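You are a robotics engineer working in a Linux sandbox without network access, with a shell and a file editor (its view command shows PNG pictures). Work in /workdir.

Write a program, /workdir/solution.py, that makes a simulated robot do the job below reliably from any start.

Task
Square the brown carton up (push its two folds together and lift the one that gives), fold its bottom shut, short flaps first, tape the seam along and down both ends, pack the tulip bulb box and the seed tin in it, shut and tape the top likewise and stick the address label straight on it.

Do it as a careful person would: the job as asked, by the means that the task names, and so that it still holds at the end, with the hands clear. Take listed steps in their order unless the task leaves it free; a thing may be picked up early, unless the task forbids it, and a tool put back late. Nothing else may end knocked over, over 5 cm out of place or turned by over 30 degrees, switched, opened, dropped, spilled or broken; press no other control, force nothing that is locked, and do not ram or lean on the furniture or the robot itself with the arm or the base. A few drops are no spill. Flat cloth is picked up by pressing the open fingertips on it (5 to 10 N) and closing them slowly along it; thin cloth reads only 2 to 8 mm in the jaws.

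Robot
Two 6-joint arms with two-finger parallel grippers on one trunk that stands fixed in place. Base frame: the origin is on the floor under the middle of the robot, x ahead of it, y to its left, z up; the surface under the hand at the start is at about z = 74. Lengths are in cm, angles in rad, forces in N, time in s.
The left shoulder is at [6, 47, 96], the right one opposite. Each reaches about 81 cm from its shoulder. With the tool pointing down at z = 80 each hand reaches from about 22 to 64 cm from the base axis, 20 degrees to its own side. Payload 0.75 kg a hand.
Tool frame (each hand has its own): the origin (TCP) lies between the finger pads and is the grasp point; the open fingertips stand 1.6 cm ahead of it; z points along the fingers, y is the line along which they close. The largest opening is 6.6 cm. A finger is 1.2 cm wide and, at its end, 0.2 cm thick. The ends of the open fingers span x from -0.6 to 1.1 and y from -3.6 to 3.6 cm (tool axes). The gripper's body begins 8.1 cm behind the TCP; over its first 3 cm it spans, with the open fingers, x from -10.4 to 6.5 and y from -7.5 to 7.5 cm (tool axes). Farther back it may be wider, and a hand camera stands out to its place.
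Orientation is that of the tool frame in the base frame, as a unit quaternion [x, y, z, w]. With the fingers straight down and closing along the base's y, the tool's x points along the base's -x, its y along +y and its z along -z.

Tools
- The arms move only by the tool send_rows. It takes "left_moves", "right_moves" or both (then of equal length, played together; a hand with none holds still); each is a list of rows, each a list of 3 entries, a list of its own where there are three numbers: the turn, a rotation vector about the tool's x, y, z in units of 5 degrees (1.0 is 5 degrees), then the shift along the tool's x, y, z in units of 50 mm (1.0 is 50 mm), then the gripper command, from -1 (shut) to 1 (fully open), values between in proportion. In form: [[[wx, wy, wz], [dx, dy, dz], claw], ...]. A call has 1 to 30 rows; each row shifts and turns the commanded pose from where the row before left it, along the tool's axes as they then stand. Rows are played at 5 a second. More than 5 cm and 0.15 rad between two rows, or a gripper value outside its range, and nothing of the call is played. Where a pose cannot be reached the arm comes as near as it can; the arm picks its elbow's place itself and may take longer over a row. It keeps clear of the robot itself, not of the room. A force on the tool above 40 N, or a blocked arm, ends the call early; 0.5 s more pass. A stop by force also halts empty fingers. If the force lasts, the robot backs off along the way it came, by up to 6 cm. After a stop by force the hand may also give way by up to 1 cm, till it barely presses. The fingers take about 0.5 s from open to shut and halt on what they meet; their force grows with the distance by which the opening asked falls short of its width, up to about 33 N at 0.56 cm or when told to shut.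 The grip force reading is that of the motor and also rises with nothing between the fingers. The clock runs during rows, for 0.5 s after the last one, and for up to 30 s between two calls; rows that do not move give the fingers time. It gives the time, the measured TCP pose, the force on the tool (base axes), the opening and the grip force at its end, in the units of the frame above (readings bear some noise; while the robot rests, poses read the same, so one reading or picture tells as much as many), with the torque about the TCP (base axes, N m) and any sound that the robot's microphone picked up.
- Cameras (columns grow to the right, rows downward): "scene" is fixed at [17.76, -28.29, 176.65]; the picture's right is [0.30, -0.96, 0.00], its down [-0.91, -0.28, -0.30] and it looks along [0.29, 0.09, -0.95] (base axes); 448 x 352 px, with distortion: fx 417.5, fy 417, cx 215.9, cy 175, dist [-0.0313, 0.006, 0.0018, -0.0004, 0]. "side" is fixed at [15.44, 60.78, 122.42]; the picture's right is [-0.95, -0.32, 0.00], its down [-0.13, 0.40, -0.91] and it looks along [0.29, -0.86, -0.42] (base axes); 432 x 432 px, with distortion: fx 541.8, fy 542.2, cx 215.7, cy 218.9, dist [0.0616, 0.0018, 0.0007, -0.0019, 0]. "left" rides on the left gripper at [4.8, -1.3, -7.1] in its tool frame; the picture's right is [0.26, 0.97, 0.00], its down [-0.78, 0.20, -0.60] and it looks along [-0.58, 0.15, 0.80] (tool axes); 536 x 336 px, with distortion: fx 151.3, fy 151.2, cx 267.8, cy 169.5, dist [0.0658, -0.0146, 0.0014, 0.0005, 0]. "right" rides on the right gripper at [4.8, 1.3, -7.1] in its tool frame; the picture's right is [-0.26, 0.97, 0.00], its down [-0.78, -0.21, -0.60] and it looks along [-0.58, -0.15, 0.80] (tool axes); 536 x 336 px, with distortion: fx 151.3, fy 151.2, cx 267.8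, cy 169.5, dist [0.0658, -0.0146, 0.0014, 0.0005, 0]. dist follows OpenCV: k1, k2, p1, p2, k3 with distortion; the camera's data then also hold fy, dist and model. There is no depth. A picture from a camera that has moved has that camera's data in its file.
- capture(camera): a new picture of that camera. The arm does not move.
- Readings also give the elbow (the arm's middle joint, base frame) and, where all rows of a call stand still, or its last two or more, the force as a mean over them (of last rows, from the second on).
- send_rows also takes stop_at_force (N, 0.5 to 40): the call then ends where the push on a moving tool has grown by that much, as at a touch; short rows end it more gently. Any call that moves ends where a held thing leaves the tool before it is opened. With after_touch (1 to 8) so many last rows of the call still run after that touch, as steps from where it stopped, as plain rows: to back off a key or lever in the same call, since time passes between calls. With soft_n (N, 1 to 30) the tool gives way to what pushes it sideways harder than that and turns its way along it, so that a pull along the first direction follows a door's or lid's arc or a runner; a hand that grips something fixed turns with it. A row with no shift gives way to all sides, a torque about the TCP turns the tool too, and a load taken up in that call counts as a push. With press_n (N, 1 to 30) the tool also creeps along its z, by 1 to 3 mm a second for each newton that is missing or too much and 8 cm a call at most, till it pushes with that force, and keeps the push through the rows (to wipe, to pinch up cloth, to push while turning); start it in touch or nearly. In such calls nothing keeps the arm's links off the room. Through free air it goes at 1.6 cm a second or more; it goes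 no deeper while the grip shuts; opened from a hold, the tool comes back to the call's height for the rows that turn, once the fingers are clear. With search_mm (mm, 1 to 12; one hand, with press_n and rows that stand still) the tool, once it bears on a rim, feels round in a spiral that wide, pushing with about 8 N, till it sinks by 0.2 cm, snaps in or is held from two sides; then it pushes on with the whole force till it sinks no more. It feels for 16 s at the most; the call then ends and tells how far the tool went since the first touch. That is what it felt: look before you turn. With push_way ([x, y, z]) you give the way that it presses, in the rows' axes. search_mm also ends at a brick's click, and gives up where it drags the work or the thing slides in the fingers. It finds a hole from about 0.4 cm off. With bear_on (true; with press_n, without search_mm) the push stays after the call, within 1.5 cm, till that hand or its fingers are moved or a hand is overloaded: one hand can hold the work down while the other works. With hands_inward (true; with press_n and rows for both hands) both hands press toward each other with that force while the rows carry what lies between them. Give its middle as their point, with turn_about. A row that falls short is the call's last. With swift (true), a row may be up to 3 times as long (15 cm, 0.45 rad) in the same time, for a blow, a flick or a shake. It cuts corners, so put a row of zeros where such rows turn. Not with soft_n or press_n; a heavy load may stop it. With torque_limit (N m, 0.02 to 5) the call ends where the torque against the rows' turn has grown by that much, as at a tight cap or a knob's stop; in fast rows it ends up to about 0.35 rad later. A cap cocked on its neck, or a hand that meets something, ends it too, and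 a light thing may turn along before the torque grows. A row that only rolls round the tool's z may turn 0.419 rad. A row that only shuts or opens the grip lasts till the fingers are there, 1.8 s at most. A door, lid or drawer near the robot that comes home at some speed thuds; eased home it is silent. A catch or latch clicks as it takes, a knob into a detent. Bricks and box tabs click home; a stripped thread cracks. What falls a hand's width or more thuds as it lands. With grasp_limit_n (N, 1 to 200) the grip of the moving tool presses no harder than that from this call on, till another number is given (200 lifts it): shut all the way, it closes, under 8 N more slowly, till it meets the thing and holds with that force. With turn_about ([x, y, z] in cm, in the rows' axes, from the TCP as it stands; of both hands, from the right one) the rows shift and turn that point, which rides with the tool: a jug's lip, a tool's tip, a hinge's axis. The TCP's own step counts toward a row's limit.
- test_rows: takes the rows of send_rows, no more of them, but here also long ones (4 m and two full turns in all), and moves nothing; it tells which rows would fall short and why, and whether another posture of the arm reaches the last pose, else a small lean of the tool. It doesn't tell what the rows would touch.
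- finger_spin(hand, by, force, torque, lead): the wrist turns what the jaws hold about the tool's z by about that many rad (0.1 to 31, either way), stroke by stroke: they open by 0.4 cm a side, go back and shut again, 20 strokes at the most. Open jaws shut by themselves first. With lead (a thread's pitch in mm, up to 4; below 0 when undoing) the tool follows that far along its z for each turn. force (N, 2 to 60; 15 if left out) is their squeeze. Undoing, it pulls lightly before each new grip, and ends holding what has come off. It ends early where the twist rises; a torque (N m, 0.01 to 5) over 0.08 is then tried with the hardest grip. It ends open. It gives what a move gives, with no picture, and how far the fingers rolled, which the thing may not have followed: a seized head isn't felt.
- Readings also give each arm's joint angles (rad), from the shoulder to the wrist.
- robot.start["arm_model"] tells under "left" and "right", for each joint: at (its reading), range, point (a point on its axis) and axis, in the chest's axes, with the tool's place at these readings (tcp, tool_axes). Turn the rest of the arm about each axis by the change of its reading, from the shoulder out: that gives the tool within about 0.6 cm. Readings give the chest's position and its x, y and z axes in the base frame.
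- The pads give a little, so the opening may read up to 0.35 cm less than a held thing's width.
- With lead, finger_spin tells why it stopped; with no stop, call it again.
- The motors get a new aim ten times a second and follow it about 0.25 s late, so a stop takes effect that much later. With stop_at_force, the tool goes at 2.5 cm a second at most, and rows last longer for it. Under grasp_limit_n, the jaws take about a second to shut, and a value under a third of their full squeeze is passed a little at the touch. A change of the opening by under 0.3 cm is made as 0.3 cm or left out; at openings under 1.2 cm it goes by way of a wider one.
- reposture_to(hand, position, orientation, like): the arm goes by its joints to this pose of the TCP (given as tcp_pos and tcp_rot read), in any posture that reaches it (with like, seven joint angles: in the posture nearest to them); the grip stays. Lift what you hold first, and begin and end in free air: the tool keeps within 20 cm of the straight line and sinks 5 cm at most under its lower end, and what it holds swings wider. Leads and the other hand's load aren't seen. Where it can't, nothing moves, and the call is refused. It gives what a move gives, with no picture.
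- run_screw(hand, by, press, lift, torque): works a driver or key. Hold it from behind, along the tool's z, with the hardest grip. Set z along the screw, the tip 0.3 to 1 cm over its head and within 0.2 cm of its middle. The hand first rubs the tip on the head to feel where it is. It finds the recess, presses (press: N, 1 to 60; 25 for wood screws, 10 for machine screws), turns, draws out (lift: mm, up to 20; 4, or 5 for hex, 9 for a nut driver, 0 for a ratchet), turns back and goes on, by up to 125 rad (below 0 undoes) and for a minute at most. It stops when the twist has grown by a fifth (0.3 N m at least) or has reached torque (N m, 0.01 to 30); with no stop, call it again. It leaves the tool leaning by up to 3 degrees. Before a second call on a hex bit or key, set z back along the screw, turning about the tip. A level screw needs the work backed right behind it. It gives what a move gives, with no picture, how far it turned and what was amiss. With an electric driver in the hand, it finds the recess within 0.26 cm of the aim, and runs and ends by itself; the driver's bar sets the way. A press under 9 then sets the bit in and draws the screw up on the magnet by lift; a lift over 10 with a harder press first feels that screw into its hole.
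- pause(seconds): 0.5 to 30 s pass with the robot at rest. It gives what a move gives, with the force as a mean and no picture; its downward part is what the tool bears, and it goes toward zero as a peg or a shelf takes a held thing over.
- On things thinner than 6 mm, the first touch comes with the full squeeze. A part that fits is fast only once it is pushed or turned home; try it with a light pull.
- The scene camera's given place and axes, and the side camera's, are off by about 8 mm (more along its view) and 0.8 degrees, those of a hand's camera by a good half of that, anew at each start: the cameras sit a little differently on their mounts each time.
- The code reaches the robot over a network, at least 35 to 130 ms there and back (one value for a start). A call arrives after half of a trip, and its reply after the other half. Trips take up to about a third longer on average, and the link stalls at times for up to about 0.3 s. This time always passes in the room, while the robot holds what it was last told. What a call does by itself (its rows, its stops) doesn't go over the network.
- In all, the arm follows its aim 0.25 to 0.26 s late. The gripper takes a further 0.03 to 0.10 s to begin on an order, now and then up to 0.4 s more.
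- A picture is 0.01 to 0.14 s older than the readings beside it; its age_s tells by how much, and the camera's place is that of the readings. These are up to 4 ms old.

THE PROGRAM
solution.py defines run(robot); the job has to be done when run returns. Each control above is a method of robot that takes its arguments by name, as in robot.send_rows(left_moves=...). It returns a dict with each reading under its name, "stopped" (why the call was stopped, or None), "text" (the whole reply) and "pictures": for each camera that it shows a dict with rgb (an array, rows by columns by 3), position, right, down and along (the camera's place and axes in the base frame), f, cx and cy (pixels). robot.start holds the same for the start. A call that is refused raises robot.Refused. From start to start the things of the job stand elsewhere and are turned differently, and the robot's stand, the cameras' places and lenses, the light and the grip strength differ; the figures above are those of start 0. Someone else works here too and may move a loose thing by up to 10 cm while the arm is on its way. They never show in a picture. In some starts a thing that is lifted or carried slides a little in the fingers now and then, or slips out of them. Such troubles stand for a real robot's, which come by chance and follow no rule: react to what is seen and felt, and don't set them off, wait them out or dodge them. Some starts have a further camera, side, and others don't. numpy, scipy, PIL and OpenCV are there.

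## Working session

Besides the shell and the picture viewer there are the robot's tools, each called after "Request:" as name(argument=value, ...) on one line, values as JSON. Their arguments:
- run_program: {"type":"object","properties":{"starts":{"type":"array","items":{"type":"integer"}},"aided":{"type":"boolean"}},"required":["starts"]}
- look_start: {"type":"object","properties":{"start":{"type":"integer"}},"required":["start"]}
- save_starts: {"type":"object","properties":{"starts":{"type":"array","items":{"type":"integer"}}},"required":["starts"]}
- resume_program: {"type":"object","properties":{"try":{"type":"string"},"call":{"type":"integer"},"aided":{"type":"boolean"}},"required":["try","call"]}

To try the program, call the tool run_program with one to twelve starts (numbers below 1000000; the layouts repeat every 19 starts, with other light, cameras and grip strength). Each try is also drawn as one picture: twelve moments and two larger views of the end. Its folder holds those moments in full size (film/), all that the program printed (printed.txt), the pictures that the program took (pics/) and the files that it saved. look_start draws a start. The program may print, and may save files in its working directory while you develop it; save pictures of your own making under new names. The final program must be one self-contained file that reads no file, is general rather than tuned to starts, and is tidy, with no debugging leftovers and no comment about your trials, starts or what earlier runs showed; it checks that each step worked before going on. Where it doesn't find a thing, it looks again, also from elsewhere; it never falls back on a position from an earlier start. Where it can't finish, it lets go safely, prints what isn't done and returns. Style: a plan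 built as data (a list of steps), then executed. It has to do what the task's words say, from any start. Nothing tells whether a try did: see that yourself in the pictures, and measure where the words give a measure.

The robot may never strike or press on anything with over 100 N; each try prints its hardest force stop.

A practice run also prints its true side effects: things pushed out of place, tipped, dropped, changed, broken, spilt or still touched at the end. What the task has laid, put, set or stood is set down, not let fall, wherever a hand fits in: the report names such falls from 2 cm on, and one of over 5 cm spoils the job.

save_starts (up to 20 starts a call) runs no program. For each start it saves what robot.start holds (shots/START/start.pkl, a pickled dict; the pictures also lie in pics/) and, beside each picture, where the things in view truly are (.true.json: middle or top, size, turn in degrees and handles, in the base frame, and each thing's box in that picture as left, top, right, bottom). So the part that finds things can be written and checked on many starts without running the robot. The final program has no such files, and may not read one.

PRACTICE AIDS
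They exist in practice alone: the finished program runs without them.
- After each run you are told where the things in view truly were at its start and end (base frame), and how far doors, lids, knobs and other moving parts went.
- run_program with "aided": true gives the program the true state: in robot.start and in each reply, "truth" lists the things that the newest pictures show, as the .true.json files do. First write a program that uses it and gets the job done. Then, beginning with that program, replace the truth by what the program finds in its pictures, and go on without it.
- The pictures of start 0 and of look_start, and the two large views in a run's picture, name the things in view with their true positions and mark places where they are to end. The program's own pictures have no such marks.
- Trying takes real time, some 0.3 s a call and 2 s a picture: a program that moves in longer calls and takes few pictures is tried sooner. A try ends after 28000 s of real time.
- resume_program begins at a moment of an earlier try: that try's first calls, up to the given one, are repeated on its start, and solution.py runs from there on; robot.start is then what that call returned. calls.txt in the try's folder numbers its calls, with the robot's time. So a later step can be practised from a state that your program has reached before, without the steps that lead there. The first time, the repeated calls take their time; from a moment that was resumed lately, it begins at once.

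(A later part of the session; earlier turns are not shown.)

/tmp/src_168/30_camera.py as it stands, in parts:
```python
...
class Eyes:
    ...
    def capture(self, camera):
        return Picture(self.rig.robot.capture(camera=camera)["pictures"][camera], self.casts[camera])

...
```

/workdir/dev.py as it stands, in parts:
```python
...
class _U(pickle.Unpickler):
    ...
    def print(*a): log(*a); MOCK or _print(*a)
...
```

```bash
cd /workdir; ls runs/169_start420/ runs/169_start420/pics | head -80; cut -c1-200 runs/169_start420/calls.txt | sed -n '185,235p'; cat src/55_square.py
```

```text
runs/169_start420/:
calls.txt
film
film.png
pics
printed.txt
solution.py

runs/169_start420/pics:
000_left.json
000_left.png
000_right.json
000_right.png
000_scene.json
000_scene.png
000_side.json
000_side.png
006_scene.json
006_scene.png
009_left.json
009_left.png
013_left.json
013_left.png
016_left.json
016_left.png
020_left.json
020_left.png
023_left.json
023_left.png
027_left.json
027_left.png
030_left.json
030_left.png
034_left.json
034_left.png
037_scene.json
037_scene.png
040_right.json
040_right.png
044_right.json
044_right.png
048_right.json
048_right.png
051_right.json
051_right.png
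055_right.json
055_right.png
058_right.json
058_right.png
062_right.json
062_right.png
065_right.json
065_right.png
068_scene.json
068_scene.png
078_left.json
078_left.png
095_scene.json
095_scene.png
115_scene.json
115_scene.png
120_scene.json
120_scene.png
139_scene.json
139_scene.png
175_left.json
175_left.png
178_scene.json
178_scene.png
182_left.json
182_left.png
185_scene.json
185_scene.png
217_left.json
217_left.png
220_scene.json
220_scene.png
224_left.json
224_left.png
229_right.json
185 310.8 s reposture_to
186 311.8 s send_rows
187 314.2 s send_rows
188 315.2 s send_rows
189 315.2 s capture
190 317.7 s send_rows
191 318.6 s send_rows
192 318.7 s capture
193 320.6 s send_rows
194 322.9 s send_rows
195 323.9 s send_rows
196 324.0 s capture
197 326.9 s send_rows
198 327.9 s send_rows
199 330.7 s send_rows
200 331.7 s send_rows
201 331.8 s capture
202 333.8 s send_rows
203 335.8 s send_rows
204 336.9 s send_rows
205 337.9 s send_rows
206 338.9 s send_rows
207 341.3 s send_rows
208 342.3 s send_rows
209 342.4 s capture
210 344.8 s send_rows
211 345.8 s send_rows
212 345.9 s capture
213 347.8 s send_rows
214 350.2 s send_rows
215 351.2 s send_rows
216 351.2 s capture
217 353.6 s send_rows
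218 354.6 s send_rows
219 357.4 s send_rows
220 358.4 s send_rows
221 358.4 s capture
222 360.4 s send_rows
223 362.4 s send_rows
224 363.4 s send_rows
225 364.4 s send_rows
226 365.4 s send_rows
227 367.8 s send_rows
228 368.8 s send_rows
229 368.8 s capture
230 371.3 s send_rows
231 372.4 s send_rows
232 372.5 s capture
233 374.2 s send_rows
234 376.6 s send_rows
235 377.6 s send_rows


# ---------------------------------------------------------------- squaring the carton and standing it up
# The lying carton's frame has its origin on the table at the left fold, and s toward the right fold.

def on_flat(flat, z):
    return flat.tool(FLAT / 2, 0, z, 180, 90, 90)


def at_left_fold(flat, s, z, pitch=55):
    return flat.tool(s, 0, z, 0, pitch, -90)


def at_right_fold(flat, s, z):
    return flat.tool(FLAT + s + 0.1, 0, z, 180, 74, 90)


def behind_left_fold(flat, s, z=0, angle=0):
    """The open left hand as a stop: on the table while the wall is a wedge, flatter once the wall is steep."""
    steep = np.interp(angle, (55, 85), (0, 1))
    return flat.tool(s, 0, z + 0.6 + 1.1 * steep, 0, 38 - 7 * steep)


def span_at(angle):
    """The right jaws open along with the fold, or it wedges between the fingertips."""
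    return np.interp(angle, (55, 100, 125), (4.9, 6.2, 6.6))


def astride_fold(flat, angle, sink=0.6):
    """The open right hand, with one finger on the top wall and the other outside the raised right fold."""
    depth = np.interp(angle, (40, 65), (2.2, 1.5))
    pitch = deg(np.arccos(depth / span_at(angle)))
    back = span_at(angle) / 2 * sin(pitch) + depth / np.tan(rad(max(angle, pitch)))
    s, z = 2 * (LONG + WIDE * cos(angle)) + 0.15, CARD + 2 * WIDE * sin(angle)
    return flat.tool(s - back, 0, z - sink - depth / 2, 180, pitch, 90)


def slide_carton(job, goal):
    """Press on the flat carton and take it along, circling a little where it has to turn much."""
    rig, start = job.rig, job.flat
    ends = [place.moved(FLAT / 2) for place in (start, goal)]
    laps = int(max(0, abs(wrap(goal.yaw - start.yaw)) / 2 - norm(ends[1].p - ends[0].p)) / 7 + 0.8)
    path = []
    for share in np.linspace(0, 1, 8 * laps + 2):
        middle, round_about = ends[0].toward(ends[1], share), 1.2 * (heading(360 * laps * share) - X)
        twist = 0.6 * wrap(middle.yaw - start.yaw)  # the fingertips slip round by some of their turn
        path.append(on_flat(Place(middle.p + round_about, middle.yaw + twist).moved(-FLAT / 2), 0.7))
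    rig.right.grip = 1
    rig.fly(right=[on_flat(start, 12), *path])
    rig.move(right=on_flat(start, 2.5))
    rig.settle("right")
    rig.move(right=path[0], step=0.6)
    rig.press(right=np.clip(rig.right.force[2] - 26, -9, 0) * Z)
    rig.move(right=path, step=0.7, swing=0.04, hold=2)
    for _ in range(2):
        lag = (path[-1].p - rig.right.pose.p) * (1, 1, 0)
        rig.move(right=shifted(rig.right.target, lag), step=0.7, hold=1)
    rig.move(right=path[-1])
    rig.press(right=0 * Z)
    rig.move(right=shifted(path[-1], 11 * Z))
    rig.park()
    job.flat = goal


def crack_carton(job, force, height):
    """Push the two folds together, the right fingertip at the height of its crease, and lift that fold as it gives."""
    rig, flat = job.rig, job.flat

    def rising(angle, off=0):
        return flat.tool(2 * (LONG + WIDE * cos(angle)) + 0.2 + off, 0, 2 * WIDE * sin(angle) - 0.6,
                         180, np.interp(angle, (15, 50), (74, 87)), 90)

    def squeeze(push):
        push = norm(rig.right.capped(flat.way(-push)))
        return {"left": rig.left.capped(flat.way(0.8 * push, 0, -5 - 0.22 * push)), "right": flat.way(-push)}

    def span():
        return norm(tip_of(rig.right.pose) - tip_of(rig.left.pose))

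    def rise(angles, push):
        rig.move(left=[at_left_fold(flat, -0.3, left_z, np.interp(a, (15, 35), (55, 58))) for a in angles],
                 right=[rising(a) for a in angles], step=1, push=squeeze(push))
        job.trace("hands")

    job.angle = 22
    rig.left.grip = rig.right.grip = -1
    rig.fly(left=[at_left_fold(flat, *stage) for stage in ((-2, 10, 60), (-1, 0), (-1, 0, 58))],
            right=[at_right_fold(flat, 1, 12), at_right_fold(flat, 1, 0), rising(70)])
    rig.move(left=at_left_fold(flat, -1, 3), right=at_right_fold(flat, 1, 3))
    rig.settle(*HANDS)
    rig.move(left=at_left_fold(flat, -1, 1.2), right=at_right_fold(flat, 1, 1.2), step=0.4)
    rig.touch("left", at_left_fold(flat, -1, -1.5), 7)
    rig.press(left=-11 * Z)
    rig.touch("right", at_right_fold(flat, 1, -1.5), 7)
    (s, _, left_z), (_, _, right_z) = flat.local(tip_of(rig.left.target)), flat.local(tip_of(rig.right.pose))
    flat = flat.moved(s + 0.3)
    rig.move(right=at_right_fold(flat, -0.3, right_z + height), step=0.3)
    rig.press(rows=4, **squeeze(16))
    job.trace("hands")
    opened = span() - 0.9
    rig.move(right=at_right_fold(flat, -0.6, 2.1), step=0.4)
    back = [at_right_fold(flat, -0.6, 3), at_right_fold(flat, 2, 3)]
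    if span() > opened:  # else a fingertip has slid off its fold
        rig.press(rows=4, **squeeze(force))
        rig.stay("right", rows=2)
        rise(range(15, 36, 5), 12)
        back = [rising(20), rising(8), rising(8, 3)]
        if span() < opened:
            rise(range(40, 71, 5), 6)
            back = [rising(55), rising(40), rising(35, 3)]
    rig.move(right=[*back, shifted(back[-1], 8 * Z)], step=1.5, push={"right": 0 * Z})
    rig.press(left=0 * Z)
    rig.move(left=[at_left_fold(flat, -1.8, 1, 58), at_left_fold(flat, -2.5, 10, 60)], step=1.5)
    rig.park()


def backing_place(job):
    """Where, and facing which way, the left hand backs the left fold: with its wrist bent and its body clear of things."""
    flat, outward = job.flat, azimuth(job.flat.p - SHOULDER["left"])

    def dislike(place):
        body = hand_points([behind_left_fold(place, s, 0, angle) for s, angle in product((-2, -0.5), (0, 100))])
        return (shortfall(2 * (job.clearance(body) - 1.4 - job.attempt), abs(place.yaw - outward) - 8)
                + norm(place.p - flat.p) / 3 + abs(place.yaw - flat.yaw) / 16)

    return min((flat.moved(-3.3 * sin(max(slew - 8, 0)), t, yaw=slew)
                for t, slew in product((0, -1.5), range(-8, 17, 2))), key=dislike)


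def overbend_carton(job, shift):
    """Raise the walls, take the carton right by shift, and lean it well past square, so that it springs back to square."""
    rig, flat, first = job.rig, job.flat, min(job.angle, 95)
    along, moved = flat.way(1), flat.moved(shift)
    near = shifted(astride_fold(flat, first, 0), 2.2 * along)
    backing = backing_place(job)

    def stop(*stage, by=0):
        return shifted(behind_left_fold(backing, *stage), by * along)

    rig.left.grip, rig.right.grip = 1, grip_for(span_at(first))
    rig.fly(left=[stop(-3, 7, 90), stop(-2, 0, first), stop(0, 0, 100, by=shift)],
            right=[shifted(near, 8 * Z), near, astride_fold(flat, 100), astride_fold(moved, 135)])
    rig.move(left=stop(-1.8, 1.5, first), right=shifted(near, 1.5 * Z))
    rig.move(left=stop(-0.9, 1, first), right=near, step=0.5)
    rig.settle(*HANDS, within=0.2)
    if first < 55:
        rig.touch("left", stop(-0.9, -0.8, first), 7)
    low = np.clip(rig.left.target.p[2] - stop(0, 0, first).p[2], -0.4, 0.5)
    rig.move(left=stop(-0.6, low, first), right=astride_fold(flat, first + 1, 0), step=0.5,
             push={"left": -6 * (first < 55) * Z})
    job.trace("tube")
    for last, push, down in ((55, 4, 6), (100, 3, 0)):
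        angles = np.arange(last, first, -5)[::-1]
        if len(angles):
            rig.move(left=[stop(-0.4 - 0.005 * a, low * (a < 85), a) for a in angles],
                     right=[astride_fold(flat, a) for a in angles], step=1, grip={"right": grip_for(span_at(last))},
                     push={"left": 0.6 * push * along - down * Z, "right": -push * along})
            first = last
            job.trace("tube")
    if shift:
        rig.move(left=stop(-0.9, 0.3, 100, by=shift), right=astride_fold(moved, 100), step=1, push={"left": 2.5 * along})
    rig.move(right=astride_fold(moved, 100, 1), hold=1, push={"right": -4 * along - 7 * Z})
    rig.move(left=[stop(s, z, 100, by=shift) for s, z in ((-5, 2.5), (-8, 10), (-12, 19))], step=2, push={"left": 0 * Z})
    rig.move(right=[astride_fold(moved, a, 0.7) for a in (105, 110, 115, 120, 125)], step=1, grip={"right": 1})
    rig.touch("right", astride_fold(moved, 136), 9)
    rig.stay("right", rows=12)
    job.trace("tube")
    rig.move(right=[astride_fold(moved, a, 0.5) for a in range(125, 99, -5)], step=1, push={"right": 0 * Z})
    rig.move(right=shifted(rig.right.target, -8 * rig.right.target.R[:, 2]))
    rig.park()
    job.flat, job.angle = moved, 85


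def pinch_offset(swivel):
    """How far from the crease the fingertips stay, so that the swivelled hand's body keeps off the flap's edge."""
    return np.interp(abs(swivel), (12, 30), (1.3, 3.7))


def to_near_flap(top, pitch, swivel):
    """The way of the right hand onto the near flap of the lying carton's top wall."""
    def hand(depth, extra):
        R = aim(top.yaw + 90, pitch + extra, -90) @ turn(Y, swivel)
        return tip(top.at(0, -HIGH - pinch_offset(swivel)) - depth * R[:, 2], R)

    clear = 10 - 1.15 * pinch_offset(swivel)
    return [shifted(hand(clear + 0.5, 10), 7 * Z), shifted(hand(clear, 5), -0.15 * clear * Z),
            shifted(hand(clear / 2, 2), -0.06 * clear * Z), hand(0, 0)]


def top_wall(flat, angle):
    return flat.moved(LONG + 2 * WIDE * cos(angle), 0, CARD / 2 + 2 * WIDE * sin(angle))


def standing_up(top, goal, pitch, swivel):
    """The way of the pinched flap from the lying carton to the one that stands on its top flaps."""
    def hand(place, z, pitch):
        return tip(place.at(z=z), aim(place.yaw + 90, pitch, -90) @ turn(Y, swivel))

    start, end = top.moved(t=-HIGH - pinch_offset(swivel)), goal.moved(t=WIDE, z=pinch_offset(swivel))
    return [hand(start, 11, pitch), hand(start.toward(end, 0.4), 15, 42), hand(end.moved(t=-4), 12, 72),
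            hand(end.moved(t=-2), 8, 84), hand(end, 3.5, 87), hand(end, -0.3, 87), hand(end, 8, 80)]


def stand_carton(job, goal, pitch, swivel):
    """Pinch a bottom flap, let the carton hang from it, and set it down on its top flaps."""
    rig, top = job.rig, top_wall(job.flat, job.angle)
    approach, way = to_near_flap(top, pitch, swivel), standing_up(top, goal, pitch, swivel)
    rig.right.grip = 1
    rig.fly(right=approach + way)
    rig.move(right=approach[1])
    rig.settle("right")
    rig.move(right=approach[2:], step=1.5)
    for limit in (15, 200):
        if rig.right.width > 0.8:
            rig.jaws(rows=6, limit=limit, right=-1)
    job.trace("hands")
    rig.move(right=way[:-2], push={"right": 0.9 * Z})
    rig.settle("right")
    job.box = goal
    rig.move(right=way[-2], step=0.7, hold=1, push={"right": 0 * Z})
    job.trace("hands")
    rig.jaws(right=0)
    rig.move(right=way[-1])
    rig.park()
```

View /workdir/runs/169_start420/film.png

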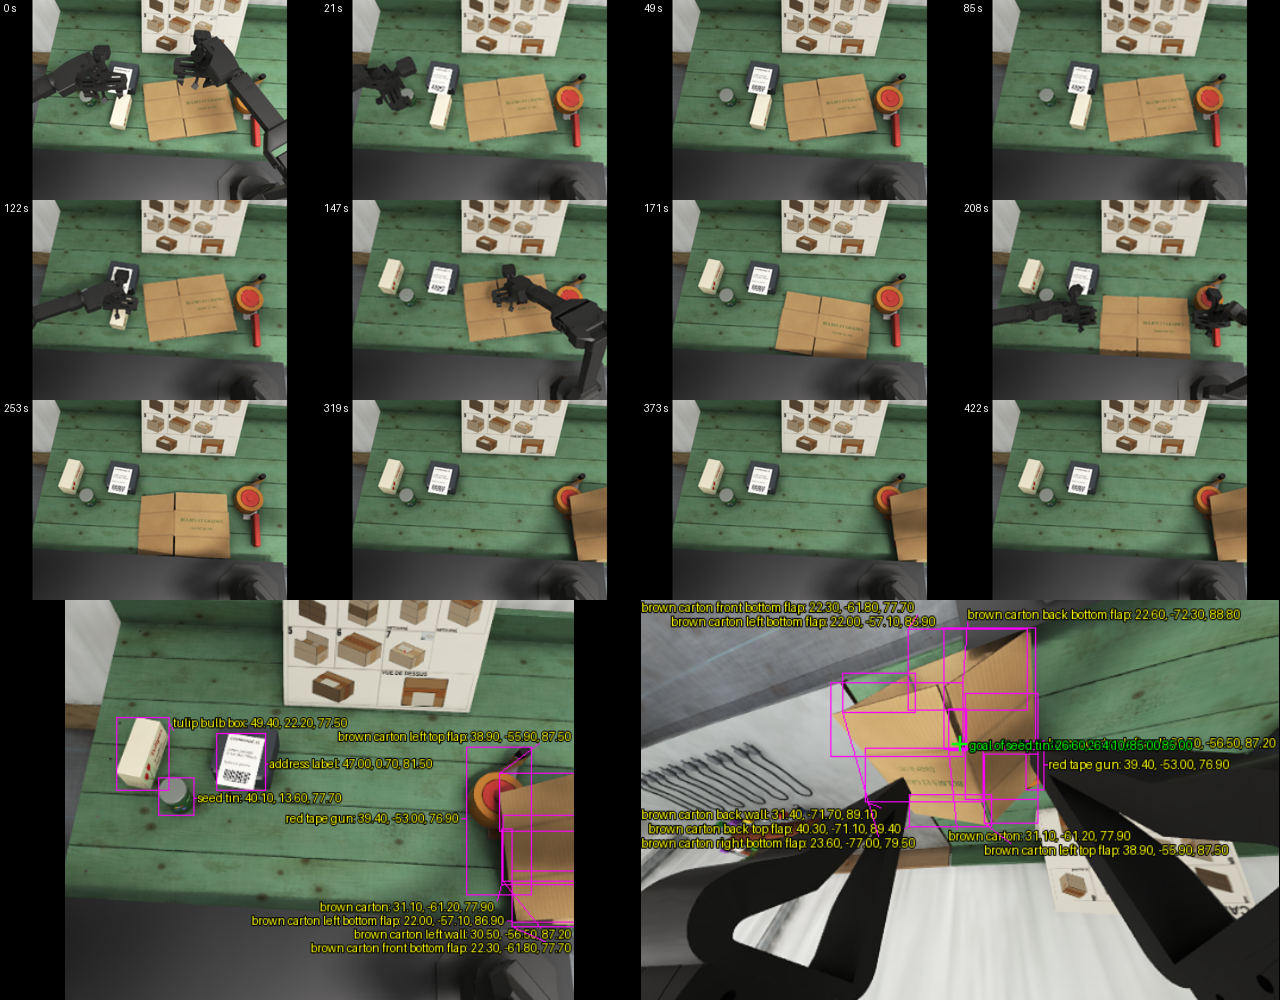

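```bash
cd /workdir && cut -c1-200 runs/169_start420/calls.txt | sed -n '155,190p' | tr '\n' ';'; echo; cat dev.py | head -150; cat e.py; cat mk.py; ls runs/169_start420/pics | tail -50 | grep png | tr '\n' ' '
```

```text
155 257.4 s send_rows;156 258.5 s send_rows;157 258.6 s capture;158 261.0 s send_rows;159 262.0 s send_rows;160 262.0 s capture;161 263.9 s send_rows;162 267.0 s reposture_to;163 268.8 s send_rows;164 270.7 s send_rows;165 271.9 s send_rows;166 273.1 s send_rows;167 275.1 s send_rows;168 275.9 s send_rows;169 277.5 s send_rows;170 280.5 s send_rows;171 284.7 s send_rows;172 286.3 s send_rows;173 287.3 s send_rows;174 290.5 s send_rows;175 293.1 s send_rows;176 294.4 s send_rows;177 295.2 s send_rows;178 298.2 s send_rows;179 301.0 s send_rows;180 302.2 s send_rows;181 303.4 s send_rows;182 306.5 s reposture_to;183 308.9 s send_rows;184 310.0 s send_rows;185 310.8 s reposture_to;186 311.8 s send_rows;187 314.2 s send_rows;188 315.2 s send_rows;189 315.2 s capture;190 317.7 s send_rows;
# ---------------- development harness (not part of the final program)
import warnings; warnings.simplefilter("ignore")
import os,pickle,base64,zlib,time,traceback,io
np.set_printoptions(suppress=True,precision=2,linewidth=200)
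_print=print
MOCK=bool(os.environ.get('MOCK')); TRACE=set(); LOG=[]
def log(*a,end='\n'): LOG.append(' '.join(map(str,a))+end); MOCK and _print(*a,end=end)
def flush():
    if not MOCK: open('log.txt','w').write(''.join(LOG))
class Proxy:
    def __init__(s,robot,n=0): s.r=robot; s.n=n; s.start=robot.start; s.Refused=robot.Refused; s.truth={}; s.all={}; s.t=0; s.pics=0; s.note(robot.start)
    def note(s,r):
        if isinstance(r.get('truth'),list) and r['truth']: s.truth={t['name']:t for t in r['truth']}; s.all.update(s.truth)
        if 'left_tcp_pos' in r: s.last=r; s.t=r.get('t',0)
    def __getattr__(s,k):
        if k.startswith('__') or k=='r': raise AttributeError(k)
        def f(**kw):
            s.n+=1
            try: r=getattr(s.r,k)(**kw)
            except s.Refused as e: log('  REFUSED',s.n,k,kw.get('hand'),np.round(s.last[kw['hand']+'_joint angles'],2) if 'hand' in kw else '',np.round(kw.get('like',0),2),e); raise
            s.note(r); s.pics+=k=='capture'
            ex=[l[:200] for l in r.get('text','').split('\n') if l.strip() and 'stops so far' not in l and not l.startswith(('t:','left_','right_','left joints','right joints','chest ','truth','picture'))] if k!='capture' else []
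            if ex and not MOCK: log('  [',s.n,ex,']') if 'heard' not in ex[0] or len(ex)>1 else log(ex[0][7:].upper(),end=' ')
            return r
        return f
    def __getstate__(s): return {'n':s.n,'all':s.all,'last':{k:v for k,v in s.last.items() if k!='pictures'}}
Eyes.__getstate__=lambda s:{**s.__dict__,'latest':{}}
class _P(pickle.Pickler):
    def persistent_id(s,o):
        if isinstance(o,(type,type(log))) and globals().get(o.__name__) is o and o.__module__==__name__: return o.__name__
class _U(pickle.Unpickler):
    def persistent_load(s,n): return globals()[n]
def ck(job,name):
    if not MOCK: f=io.BytesIO(); _P(f).dump(job); open(f'ck_{name}.bin','wb').write(zlib.compress(f.getvalue()))
    log(f'== {name} call {job.rig.robot.n} t {job.rig.robot.t:.0f}'); flush()
def restore(robot):
    job=_U(io.BytesIO(zlib.decompress(base64.b64decode(SAVED)))).load(); old=job.rig.robot.__dict__
    if MOCK: robot.load(old['last'],old['all'],{h:a.sent for h,a in job.rig.arms.items()})
    job.rig.robot=Proxy(robot,old['n']); job.rig.robot.all={**old['all'],**job.rig.robot.all}; job.rig.robot.last=old['last']; job.rig.heard=''; job.__dict__.setdefault('holding',False); job.places.setdefault('gun',job.gun); [a.__dict__.setdefault('unsure',False) for a in job.rig.arms.values()]; return job
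def show(job,*hands,tag=''):
    for h in hands:
        a=job.rig.arms[h]; p,t=a.pose,a.target
        log(f' {tag}{h[0]} tip',tip_of(t).round(1),'err',(tip_of(p)-tip_of(t)).round(2),deg(rotvec(p.R@t.R.T)).round(1),'F',a.force.round(0),'w',a.width)
def tbox(T):
    T={k[13:]:v for k,v in T.items() if k.startswith('brown carton')}
    ax=lambda **S:unit(sum(s*vec(*T[n.replace('_',' ')]['axis']) for n,s in S.items() if n.replace('_',' ') in T))
    a=ax(left_wall=-1,right_wall=-1,back_wall=-1)
    e=ax(front_bottom_flap=-1,back_bottom_flap=1,front_top_flap=1,back_top_flap=-1)
    u=ax(left_bottom_flap=1,right_bottom_flap=-1,left_top_flap=-1,right_top_flap=1)
    c=np.mean([vec(*T[n]['centre'])+d for n,d in (('left wall',10.68*e),('right wall',-10.68*e),('back wall',-7.68*u),('',7.68*u)) if n in T],0)
    e=unit(e-a*(a@e)); return c,np.column_stack([e,a,np.cross(e,a)]),deg(np.arccos(e@u))
def describe(T):
    s=' '.join(f"{n[13:].replace(' wall','W').replace(' bottom flap','B').replace(' top flap','T')}={t['now']:.0f}" for n,t in sorted(T.items()) if "now" in t and (abs(t["now"])>2.5 or "wall" in n) and n[13:] not in ("back wall","right wall"))
    try: c,R,th=tbox(T); s+=f" c={c.round(1)} yaw={wrap(azimuth(R[:,0])+90,180)-90:.0f} ez={R[2,0]:.2f} a={R[:,1].round(2)}"
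    except Exception: pass
    return s
def state(job,*cams,tag=''):
    r=job.rig.robot; T={}
    for c in cams or ('scene',): r.truth={}; r.capture(camera=c); T.update(r.truth)
    r.truth=T; log('   ',tag,describe(T)); return T
def gun_pose(job,cam='right'):
    r=job.rig.robot
    if cam: r.capture(camera=cam)
    g=r.all['red tape gun']; P=job.rig.right.pose; h=vec(*g['handles'][0]); d=vec(*g['centre'])-h
    w=unit(np.cross(d,P.R[:,1])); u=turn(w,-deg(np.arctan2(1.8,9.35)))@unit(d); G=np.column_stack([u,np.cross(w,u),w]); return Pose(P.R.T@(h-P.p),P.R.T@G)
pl=lambda p:f"({p.p[0]:.1f},{p.p[1]:.1f},{p.yaw:.0f})"
def report(job,name,place,extras,match,picture):
    r=job.rig.robot; T=r.truth; s=f"   see {name} {pl(place) if place else ''} {np.round(extras,1) if len(extras) else ''} m={match:.2f} #{r.n}"
    try:
        if name=='held': h=gun_pose(job,None); s+=f" true {deg(np.arctan2(h.R[0,0],h.R[2,0])):.1f} {(h.R.T@h.p).round(1)} roller err {(held_pose(*extras).p+held_pose(*extras).R@ROLLER-h.p-h.R@ROLLER).round(1)}"
        elif 'carton' in name:
            s+=' | '+describe(T); w=T['brown carton']
            if name[0]=='l': s+=f" front err {(place.at(LONG)-w['centre'])[:2].round(1)} {wrap(place.yaw-w['yaw'],90):.1f}"
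            else: l=place.local(vec(*w['centre'])); s+=f" wall {l.round(1)} {wrap(place.yaw-w['yaw'],180):.1f}"
        else:
            t=T[{'label':'address label','tape gun':'red tape gun'}.get(name,name)]; c=t['handles'][0] if name=='tape gun' else t['centre']
            s+=f" err {(place.p-c)[:2].round(1)} {wrap(place.yaw-t['yaw'],90):.0f}"
    except Exception as e: pass
    log(s)
Job.report=report
def trace(job,k,*a):
    arm=job.rig.right; box=job.box; r=job.rig.robot
    if k=='step':
        if a[0]>FIRST: ck(job,str(a[0])); globals()['FIRST']=a[0]
        log('##',a[0],PLAN[a[0]].what)
        if MOCK: r.r.step=a[0]
        return
    if k=='places': log('   places',{n:pl(p) for n,p in job.places.items()},'from',pl(job.flat),'leaflet',[(pl(b.place),b.half.round()) for b in job.leaflet[:1]]); return
    if k in('misfit','floor','az','pinch'): log('  ',k,*[np.round(x,{'misfit':0,'az':2}.get(k,1)) for x in a]); return
    if MOCK: return
    if k=='hands': show(job,*HANDS); return
    aided=bool(r.all) and k in TRACE
    if k=='roller':
        f=lambda P:box.local(P.p+P.R@arm.lever).round(1); s=''
        if aided: h=gun_pose(job); P=arm.pose; G=box.R.T@P.R@h.R; s=f"true {box.local(P.p+P.R@(h.p+h.R@ROLLER)).round(1)} lean {deg(np.arctan2(G[0,0],-G[2,0])):.0f}"
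        log('  ',f(arm.target),f(arm.pose),(box.R.T@arm.force).round(),arm.width,s,'Mz',round(-100*arm.pose.R[:,2]@r.last['right_moment']))
        if 'slide' in TRACE:
            L=job.rig.left; r.truth={}; r.capture(camera='scene'); T=r.truth; s=''
            try: c,R,th=tbox(T); s=f"box {box.local(c).round(1)} yaw {wrap(azimuth(R[:,0])-box.yaw,180):.0f} ez {R[2,0]:.2f} "+' '.join(f"{n[13]}{n.split()[-2][0].upper()}{t['now']:.0f}" for n,t in sorted(T.items()) if 'flap' in n and 'now' in t)
            except Exception: pass
            log('        L',box.local(tip_of(L.pose)).round(1),(box.R.T@L.force).round(),s)
            job.rolls=getattr(job,'rolls',0)+1
            if job.rolls==globals().get('ROLLS'): raise KeyError('enough')
        return
    if k=='item': show(job,'left')
    if not aided: return
    if k in('box','tube'): show(job,*HANDS); state(job,'scene')
    if k=='label': r.capture(camera='scene'); l=r.all['address label']; log('   label',box.local(vec(*l['centre'])).round(1),round(wrap(l['yaw']+90-box.yaw)),l['tilt'],l['foot_top_z'])
    if k=='item': r.capture(camera='left'); t=r.all[a[0].name]; log('    item',t['centre'],t['yaw'],t['tilt'],box and box.local(vec(*t['centre'])).round(1))
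    if k=='gun': r.capture(camera='right'); g=r.all['red tape gun']; log('  gun',g['handles'][0],g['yaw'],g['tilt'],g['foot_top_z']); show(job,'right')
Job.trace=trace

def go(robot,first=0,last=99,job=None):
    global print
    job=job or (restore(robot) if 'SAVED' in globals() else Job(Proxy(robot))); globals()['JOB']=job
    if MOCK: robot.job=job
    def print(*a): log(*a); MOCK or _print(*a)
    try:
        globals()['FIRST']=first
        n=carry_out(job,PLAN[:last],first)
        if n: print('GAVE UP at',PLAN.index(n[0]))
        else: ck(job,str(len(PLAN[:last])))
    except Exception as e:
        if MOCK: raise
        print('CRASH',repr(e)[:200]); log(traceback.format_exc())
    flush(); return job
DATA=[]
def _note(s,r,hands,o=Rig.note):
    if not MOCK and not r['stopped']:
        for h in hands:
            a=s.arms[h]; q=np.delete(r[h+'_joint angles'],2)*JOINT_SIGN[h]; c=inverse(h,a.sent,q)
            if c is not None: DATA.append(np.r_[FIRST,s.robot.n,h=='right',q,c,a.goal,r[h+'_ft_force'],r[h+'_moment'],a.push,a.lever,a.weight*a.centre])
    return o(s,r,hands)
Rig.note=_note
_flush=flush
def flush():
    _flush()
    if not MOCK: np.save('data.npy',np.array(DATA))
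def trace_both(job,tag):
    b=job.box; r=job.rig.robot; r.truth={}; r.capture(camera='scene'); T=r.truth; s=''
    try: c,R,th=tbox(T); s=f"box {b.local(c).round(1)} yaw {wrap(azimuth(R[:,0])-b.yaw,180):.0f} tilt {deg(b.R.T@R[:,1])[:2].round()} th {th:.0f} "+' '.join(f"{n[13]}{n.split()[-2][0].upper()}{t['now']:.0f}" for n,t in sorted(T.items()) if 'flap' in n and 'now' in t and abs(t['now'])>2)
    except Exception: pass
    log(tag,*[f"{b.local(tip_of(a.pose)).round(1)} F{(-b.R.T@a.force).round()}" for a in job.rig.arms.values()],job.rig.right.width,job.rig.right.squeeze,s)
TRACE={'tube','box','gun','label'}
def run(robot):
    go(robot)
# mk.py EXP [N... | RUN:CK] : build solution.py from src/*.py + dev.py + EXP; dry-run it
import sys,glob,base64,subprocess,os
s=''.join(open(f).read() for f in sorted(glob.glob('src/[0-8]*.py')))+open('dev.py').read(); a=sys.argv[2:]
if a and ':' in a[0]:
    r,c=a[0].split(':'); d=(glob.glob(f'runs/{r}') or glob.glob(f'runs/{int(r):03d}_*'))[0]
    s+=f"SAVED={base64.b64encode(open(f'{d}/ck_{c}.bin','rb').read())!r}\n"
    print(os.path.basename(d),[l for l in open(d+'/log.txt') if f'== {c} ' in l][-1:]); a=[str(int(d.split('start')[-1])%19)]
open('solution.py','w').write(s+open(sys.argv[1]).read())
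if a: subprocess.run(['python3','mock2.py',*a])
078_left.png 095_scene.png 115_scene.png 120_scene.png 139_scene.png 175_left.png 178_scene.png 182_left.png 185_scene.png 217_left.png 220_scene.png 224_left.png 229_right.png 238_left.png 241_scene.png 245_left.png 250_right.png 259_left.png 262_scene.png 266_left.png 271_right.png 280_left.png 283_scene.png 287_left.png 292_right.png 
```

```bash
cd /workdir && cat src/20_rig.py
```

```text
# ---------------------------------------------------------------- moving the arms

PARK = {"left": vec(-0.35, -0.85, 2.25, 0, 1.55, -0.35), "right": vec(-0.8, -0.75, 2.15, 0, 1.55, -0.8)}


def grip_for(width):
    return width / 3.3 - 1


class Arm:
    """One arm: what calibration found out about it, and what it was last told."""

    def __init__(self, hand, reading):
        self.hand = hand
        self.offset = np.zeros(6)  # true joint angles less their readings
        self.base = np.zeros(3)  # shift of the whole arm
        self.mount = np.zeros(6)  # shift and turn of its camera, in the camera's axes
        self.grip = 1.0
        self.push = np.zeros(3)  # force that the tool is to exert
        self.adrift = True  # in a posture that straight moves may not get out of
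        self.bear()
        self.restart(reading)

    def bear(self, weight=0, centre=0 * Z, lever=0 * Z):
        """Note what the hand holds: its weight, and where that and the push act in the tool's frame."""
        self.weight, self.centre, self.lever = weight, centre, lever

    def restart(self, reading):
        """Take up from where the arm has come to rest."""
        self.read(reading)
        self.goal, self.sent = self.q.copy(), forward(self.hand, self.q)
        self.drag, self.trim = np.zeros(6), np.zeros(6)
        self.unsure = True  # of the pose that the robot counts its rows from

    def read(self, reading):
        self.q = np.delete(reading[self.hand + "_joint angles"], 2) * JOINT_SIGN[self.hand]
        self.force, self.moment = vec(*reading[self.hand + "_ft_force"]), 100 * vec(*reading[self.hand + "_moment"])
        self.width, self.squeeze = reading[self.hand + "_gripper_width"], reading[self.hand + "_finger_force"]

    def true(self, q):
        return shifted(forward(self.hand, q + self.offset), self.base)

    @property
    def pose(self):
        return self.true(self.q)

    @property
    def target(self):
        return self.true(self.goal)

    @property
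    def parked(self):
        return np.abs(self.goal - PARK[self.hand]).max() < 0.05

    def solve(self, pose, near):
        q = inverse(self.hand, shifted(pose, -self.base), near + self.offset)
        return None if q is None else q - self.offset

    def leeway(self, q, path):
        """The least room to the joint limits along a path begun in posture q."""
        least = room(q)
        for a, b in zip(path, path[1:]):
            count = int(max(vec(*gap(a, b)) / (3, 0.1))) + 1
            for i in range(1, count + 1):
                before, q = q, self.solve(between(a, b, i / count), q)
                if q is None:
                    return -9.0
                least = min(least, room(q), 0.6 - np.abs(q - before).max())
        return least

    def posture(self, path):
        """The leeway and joint angles of the best posture to begin a path in."""
        options = [q - self.offset for q in postures(self.hand, shifted(path[0], -self.base))]
        rated = [(self.leeway(q, path), q) for q in options]
        return max(rated, key=lambda r: min(r[0], 0.15) - 0.01 * np.abs(r[1] - self.goal).sum(), default=(-9.0, None))

    def capped(self, push):
        """As much of a push as the soft arm can exert without counting as blocked."""
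        lever, lag = jacobian(self.hand, self.goal)[:3], (self.target.p - self.pose.p) @ unit(push)
        return push * np.clip((4.6 - lag) / norm(lever @ (lever.T @ push / 100 / STIFFNESS)), 0, 1)

    def order(self, goal):
        """The pose to command so that the joints get to goal, given friction and the push."""
        self.drag = np.clip(self.drag + (goal - self.goal) / FRICTION.clip(rad(0.2)), -1, 1)
        self.goal = goal
        R = forward(self.hand, goal).R
        wrench = sum(np.r_[force, skew(R @ at) @ force]
                     for force, at in ((self.push, self.lever), (self.weight * Z, self.centre)))
        levers = jacobian(self.hand, goal)
        q = goal - SAG + FRICTION * self.drag + self.trim + levers.T @ wrench / 100 / STIFFNESS
        if q[1] > JOINT_HIGH[1]:  # the elbow lowers the hand where the shoulder cannot
            q[2] += (q[1] - JOINT_HIGH[1]) * levers[2, 1] / levers[2, 2]
        return forward(self.hand, np.clip(q, JOINT_LOW + 0.005, JOINT_HIGH - 0.005))

    def row(self, pose, grip):
        before = self.sent
        self.sent = pose = between(before, pose, 1 / max(1, *vec(*gap(before, pose)) / (4.95, 0.149)))
        spin, shift = rotvec(before.R.T @ pose.R), before.R.T @ (pose.p - before.p)
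        return [(spin / rad(5)).tolist(), (shift / 5).tolist(), float(np.clip(grip, -1, 1))]


class Rig:
    """Moves both arms through true poses."""

    def __init__(self, robot):
        self.robot = robot
        self.arms = {hand: Arm(hand, robot.start) for hand in HANDS}
        self.left, self.right = self.arms.values()
        self.heard, self.moves = "", 0

    def note(self, reading, hands):
        """Take in a reply. A stop makes the measured pose the commanded one, also for a resting hand."""
        self.moves += 1
        self.heard += " ".join(re.findall(r"heard: (.*)", reading["text"])) + " "
        resting = {hand: forward(hand, arm.q) for hand, arm in self.arms.items() if hand not in hands}
        for arm in self.arms.values():
            arm.read(reading)
        if reading["stopped"]:
            for hand in hands:
                self.arms[hand].restart(reading)
            for hand, pose in resting.items():
                self.arms[hand].sent, self.arms[hand].unsure = pose, True
                self.stay(hand)
            raise Stopped(reading["stopped"])

    def send(self, orders, **options):
        """Command equally long lists of (pose, grip); take up again after a row that fell a little short."""
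        done, count, misses = 0, min(map(len, orders.values())), 0
        while done < count:
            batch = {hand: orders[hand][done:done + 30] for hand in orders}
            moves = {hand + "_moves": [self.arms[hand].row(*order) for order in batch[hand]] for hand in batch}
            reading = self.robot.send_rows(**moves, **options)
            self.note(reading, batch)
            short = re.findall(r"(left|right) hand out of reach.*?row (\d+)", reading["text"])
            played = min([int(row) for _, row in short] + [30, count - done])
            for hand in batch if short else ():
                self.arms[hand].sent = batch[hand][played - 1][0]
            for hand, _ in short:
                self.arms[hand].sent, self.arms[hand].adrift = forward(hand, self.arms[hand].q), True
            slight = re.findall(r"short by 0\.\d cm and 0\.0", reading["text"])
            done, misses = done + played, misses + (len(short) > len(slight))
            if misses > 4 or any(gap(self.arms[hand].sent, batch[hand][played - 1][0])[0] > 4 for hand, _ in short):
                for arm in map(self.arms.get, batch):
                    arm.goal = arm.q.copy()
                raise Stopped(f"the {short[0][0]} hand fell short")

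    def play(self, tracks, hold=0, push=None, grip=None, **options):
        """Play equally long lists of joint angles, changing over to the given pushes and grips on the way."""
        arms = [self.arms[hand] for hand in tracks]
        orders, count = {arm.hand: [(arm.sent, arm.grip)] for arm in arms}, len(tracks[arms[0].hand])
        for i in range(count):
            for arm in arms:
                arm.push = arm.push + ((push or {}).get(arm.hand, arm.push) - arm.push) / (count - i)
                arm.grip = arm.grip + ((grip or {}).get(arm.hand, arm.grip) - arm.grip) / (count - i)
            stride = max(np.abs(tracks[arm.hand][i] - arm.goal).max() for arm in arms)
            legs = [(orders[arm.hand][-1][0], arm.order(tracks[arm.hand][i])) for arm in arms]
            parts = int(max(stride / 0.25, *[max(vec(*gap(*leg)) / (4.9, 0.147)) for leg in legs])) + 1
            for arm, leg in zip(arms, legs):
                orders[arm.hand] += [(between(*leg, (k + 1) / parts), arm.grip) for k in range(parts)]
        self.send({hand: rows[1:] + rows[-1:] * hold for hand, rows in orders.items()}, **options)

    def move(self, step=3.0, swing=0.11, left=None, right=None, **options):
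        """Go straight through a pose or list of poses, by step cm and swing rad a row at most."""
        paths = {hand: [self.arms[hand].target] + ([path] if isinstance(path, Pose) else list(path))
                 for hand, path in zip(HANDS, (left, right)) if path is not None}
        tracks = {hand: [self.arms[hand].goal] for hand in paths}
        for i in range(min(map(len, paths.values())) - 1):
            count = int(max(max(vec(*gap(*path[i:i + 2])) / (step, swing)) for path in paths.values()) + 0.999)
            for hand, path in paths.items():
                for k in range(max(count, 1)):
                    q = self.arms[hand].solve(between(*path[i:i + 2], (k + 1) / max(count, 1)), tracks[hand][-1])
                    if room(q) < -0.16:
                        raise Trouble(f"the {hand} hand cannot reach {path[i + 1].p.round()}")
                    tracks[hand].append(q)
        self.play({hand: track[1:] for hand, track in tracks.items()}, **options)

    def swing(self, **goals):
        """Go by the joints to these angles."""
        tracks = {}
        for hand, q in goals.items():
            arm = self.arms[hand]
            arm.trim = np.zeros(6)
            if arm.adrift or q[4] * arm.goal[4] < 0:
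                self.reposture(arm, q)
            else:
                tracks[hand] = (arm.goal, q)
        if tracks:
            count = 1
            for hand, (a, b) in tracks.items():
                way = [forward(hand, q) for q in np.linspace(a, b, 9)]
                need = [8 * max(vec(*gap(*leg)) / (4.4, 0.135)) for leg in zip(way, way[1:])]
                count = max(count, int(max(*need, np.abs(b - a).max() / 0.2)) + 1)
            self.play({hand: np.linspace(a, b, count + 1)[1:] for hand, (a, b) in tracks.items()})

    def reposture(self, arm, q):
        """Have the robot find a way to these joint angles; where it finds none, go halfway with the wrist as it is."""
        for _ in range(4):
            goal, pose = arm.goal, arm.order(q)
            try:
                reading = self.robot.reposture_to(
                    hand=arm.hand, position=pose.p.tolist(), orientation=Rotation.from_matrix(pose.R).as_quat().tolist(),
                    like=np.insert(q * JOINT_SIGN[arm.hand], 2, 0).tolist())
            except self.robot.Refused:
                arm.goal = goal
                self.play({arm.hand: np.linspace(goal, raised(arm.hand, np.r_[(goal + q)[:3] / 2, goal[3:]], 110), 6)[1:]})
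            else:
                arm.sent, arm.adrift, arm.unsure = pose, False, False
                return self.note(reading, [arm.hand])
        raise Trouble(f"the {arm.hand} arm cannot change its posture")

    def fly(self, **paths):
        """Go by the joints to the first pose of each path, in a posture that can follow the rest."""
        goals = {}
        for hand, path in paths.items():
            path = [path] if isinstance(path, Pose) else list(path)
            leeway, goals[hand] = self.arms[hand].posture(path)
            if leeway < -0.16:
                raise Trouble(f"the {hand} hand cannot work at {path[0].p.round()}")
        self.vault(**goals)

    def vault(self, **goals):
        """Go to these joint angles by way of a safe height."""
        for stage in ({hand: raised(hand, self.arms[hand].goal) for hand in goals},
                      {hand: raised(hand, q) for hand, q in goals.items()}, goals):
            self.swing(**{hand: q for hand, q in stage.items() if np.abs(q - self.arms[hand].goal).max() > 0.03})

    def park(self, *hands):
        self.vault(**{hand: PARK[hand] for hand in hands or HANDS})
        for hand in hands or HANDS:
            if self.arms[hand].unsure:
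                self.reposture(self.arms[hand], PARK[hand])

    def touch(self, hand, goal, force=5):
        """Feel the way toward goal; tell whether the tool met something."""
        try:
            self.move(step=0.25, stop_at_force=force, **{hand: goal})
        except Stopped:
            return True
        return False

    def stay(self, *hands, rows=1, **options):
        self.play({hand: [self.arms[hand].goal] * rows for hand in hands}, **options)

    def press(self, rows=2, **pushes):
        self.stay(*pushes, rows=rows, push=pushes)

    def jaws(self, rows=3, limit=None, **grips):
        for hand, grip in grips.items():
            self.arms[hand].grip = grip
        self.stay(*grips, rows=rows, **({} if limit is None else {"grasp_limit_n": limit}))

    def settle(self, *hands, within=0.15, tries=3):
        """In free air, take out what friction has left of the last move."""
        for _ in range(tries):
            off = [hand for hand in hands if gap(self.arms[hand].pose, self.arms[hand].target)[0] > within]
            if not off:
                return
            for arm in map(self.arms.get, off):
                error = arm.goal - arm.q
                way = np.where(np.abs(error) > rad(0.08), np.sign(error), 0)
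                arm.drag = np.where(way != 0, way, arm.drag)
                arm.trim = np.clip(arm.trim + 0.8 * error * np.abs(way), -rad(1.5), rad(1.5))
            self.stay(*off, rows=2)
```

```bash
cd /workdir && cat > solution.py <<'EOF'
def run(robot):
    s = robot.start
    print({k: s[k] for k in s if k.startswith('right_') and 'joint' not in k and 'elbow' not in k})
    for c in ('right', 'side', 'scene'):
        robot.capture(camera=c)
EOF
```

```text
(no output)
```

Request:
resume_program(try="169_start420", call=180)

```text
start 420: the program ran to its end; ended at 302 s after 3 calls; force stops 0; side effects: order carton right is still touched; picture: runs/170_start420/film.png
truly, at the start (base frame, cm): brown carton middle [38.5, -20.2, 74.2], turned -79.0 degrees; tulip bulb box middle [35.2, -0.4, 77.5], turned 172.0 degrees; brown carton inside top [34.1, -21.0, 81.8], turned -79.0 degrees; seed tin middle [40.1, 13.6, 77.7], turned 23.0 degrees; address label middle [47.0, 0.7, 81.5], turned -97.0 degrees; label feeder middle [49.6, 0.4, 77.7], turned -97.0 degrees; brown carton back wall middle [41.2, -34.9, 75.1], turned to 178.0 degrees (shut 90.0, open 0.0); brown carton left wall middle [38.0, -17.2, 74.8], turned to 2.0 degrees (shut 90.0, open 0.0); brown carton front bottom flap middle [29.8, -21.8, 74.2], turned to 0.0 degrees (shut 90.0, open 0.0); brown carton left bottom flap middle [29.6, -18.8, 74.8], turned to 0.0 degrees (shut 90.0, open 0.0); brown carton back bottom flap middle [32.5, -36.6, 75.1], turned to 0.0 degrees (shut 90.0, open 0.0); brown carton front top flap middle [47.2, -18.6, 74.2], turned to 0.0 degrees (shut 90.0, open 0.0); brown carton left top flap middle [46.3, -15.7, 74.8], turned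 to 0.0 degrees (shut 90.0, open 0.0); brown carton back top flap middle [50.0, -33.3, 75.1], turned to 0.0 degrees (shut 90.0, open 0.0); brown carton right bottom flap middle [33.4, -39.5, 74.4], turned to -0.0 degrees (shut 90.0, open 0.0); red tape gun middle [39.4, -52.8, 76.9], turned -2.0 degrees
truly, at the end (base frame, cm): brown carton middle [31.7, -33.2, 79.3], turned -90.0 degrees; tulip bulb box middle [49.4, 22.2, 77.5], turned 171.0 degrees; seed tin middle [40.1, 13.6, 77.7], turned 23.0 degrees; address label middle [47.0, 0.7, 81.5], turned -97.0 degrees; brown carton back wall middle [31.4, -23.3, 91.1], turned to 78.6 degrees (shut 90.0, open 0.0); brown carton right wall middle [31.5, -37.6, 90.4], turned to 101.4 degrees (shut 90.0, open 0.0); brown carton back bottom flap middle [22.5, -23.3, 90.9], turned to 0.0 degrees (shut 90.0, open 0.0); brown carton right bottom flap middle [23.0, -37.6, 90.2], turned to -0.0 degrees (shut 90.0, open 0.0); brown carton back top flap middle [40.3, -23.3, 91.3], turned to 0.0 degrees (shut 90.0, open 0.0); brown carton right top flap middle [40.0, -37.6, 90.6], turned to -0.0 degrees (shut 90.0, open 0.0); brown carton front bottom flap middle [22.8, -33.2, 79.2], turned to 0.9 degrees (shut 90.0, open 0.0); brown carton left wall middle [31.6, -18.9, 80.0], turned to 101.4 degrees (shut 90.0, open 0.0); brown carton front top flap middle [40.6, -33.2, 79.5], turned to 0.0 degrees (shut 90.0, open 0.0); brown carton left bottom flap middle [23.1, -19.0, 79.8], turned to 0.0 degrees (shut 90.0, open 0.0); brown carton left top flap middle [40.1, -18.9, 80.2], turned to 0.0 degrees (shut 90.0, open 0.0); label feeder middle [49.6, 0.4, 77.7], turned -97.0 degrees
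truly, parts that move: brown carton back wall turns from 90 (shut) to 0 (open) degrees: 178 at the start, 45 to 178 on the way, 78.6 at the end; brown carton left wall turns from 90 (shut) to 0 (open) degrees: 2 at the start, 2 to 135 on the way, 101.4 at the end; brown carton front bottom flap turns from 90 (shut) to 0 (open) degrees: 0 at the start, 0 to 0.9 on the way, 0.9 at the end; brown carton left bottom flap turns from 90 (shut) to 0 (open) degrees: 0 at the start, 0 to 0 on the way, 0 at the end; brown carton back bottom flap turns from 90 (shut) to 0 (open) degrees: 0 at the start, 0 to 0 on the way, 0 at the end; brown carton front top flap turns from 90 (shut) to 0 (open) degrees: 0 at the start, 0 to 0 on the way, 0 at the end; brown carton left top flap turns from 90 (shut) to 0 (open) degrees: 0 at the start, 0 to 0 on the way, 0 at the end; brown carton back top flap turns from 90 (shut) to 0 (open) degrees: 0 at the start, 0 to 0 on the way, 0 at the end
{'right_tcp_pos': [30.8, -30.15, 98.12], 'right_tcp_rot': [-0.017, 0.995, 0.101, 0.01], 'right_ft_force': [0.0, 0.8, -3.3], 'right_moment': [0.11, -0.06, -0.03], 'right_gripper_width': 6.47, 'right_finger_force': 0.1}
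```

```bash
cd /workdir && ls runs/170_start420/pics | tail -8; python3 -c "
from PIL import Image; import glob
f=sorted(glob.glob('runs/170_start420/pics/*.png'))[-3:]
im=[Image.open(x) for x in f]; W=sum(i.width for i in im); o=Image.new('RGB',(W,432)); x=0
for i in im: o.paste(i,(x,0)); x+=i.width
o.save('v/a.png')"
```

```text
214_right.json
214_right.png
215_side.json
215_side.png
216_scene.json
216_scene.png
```

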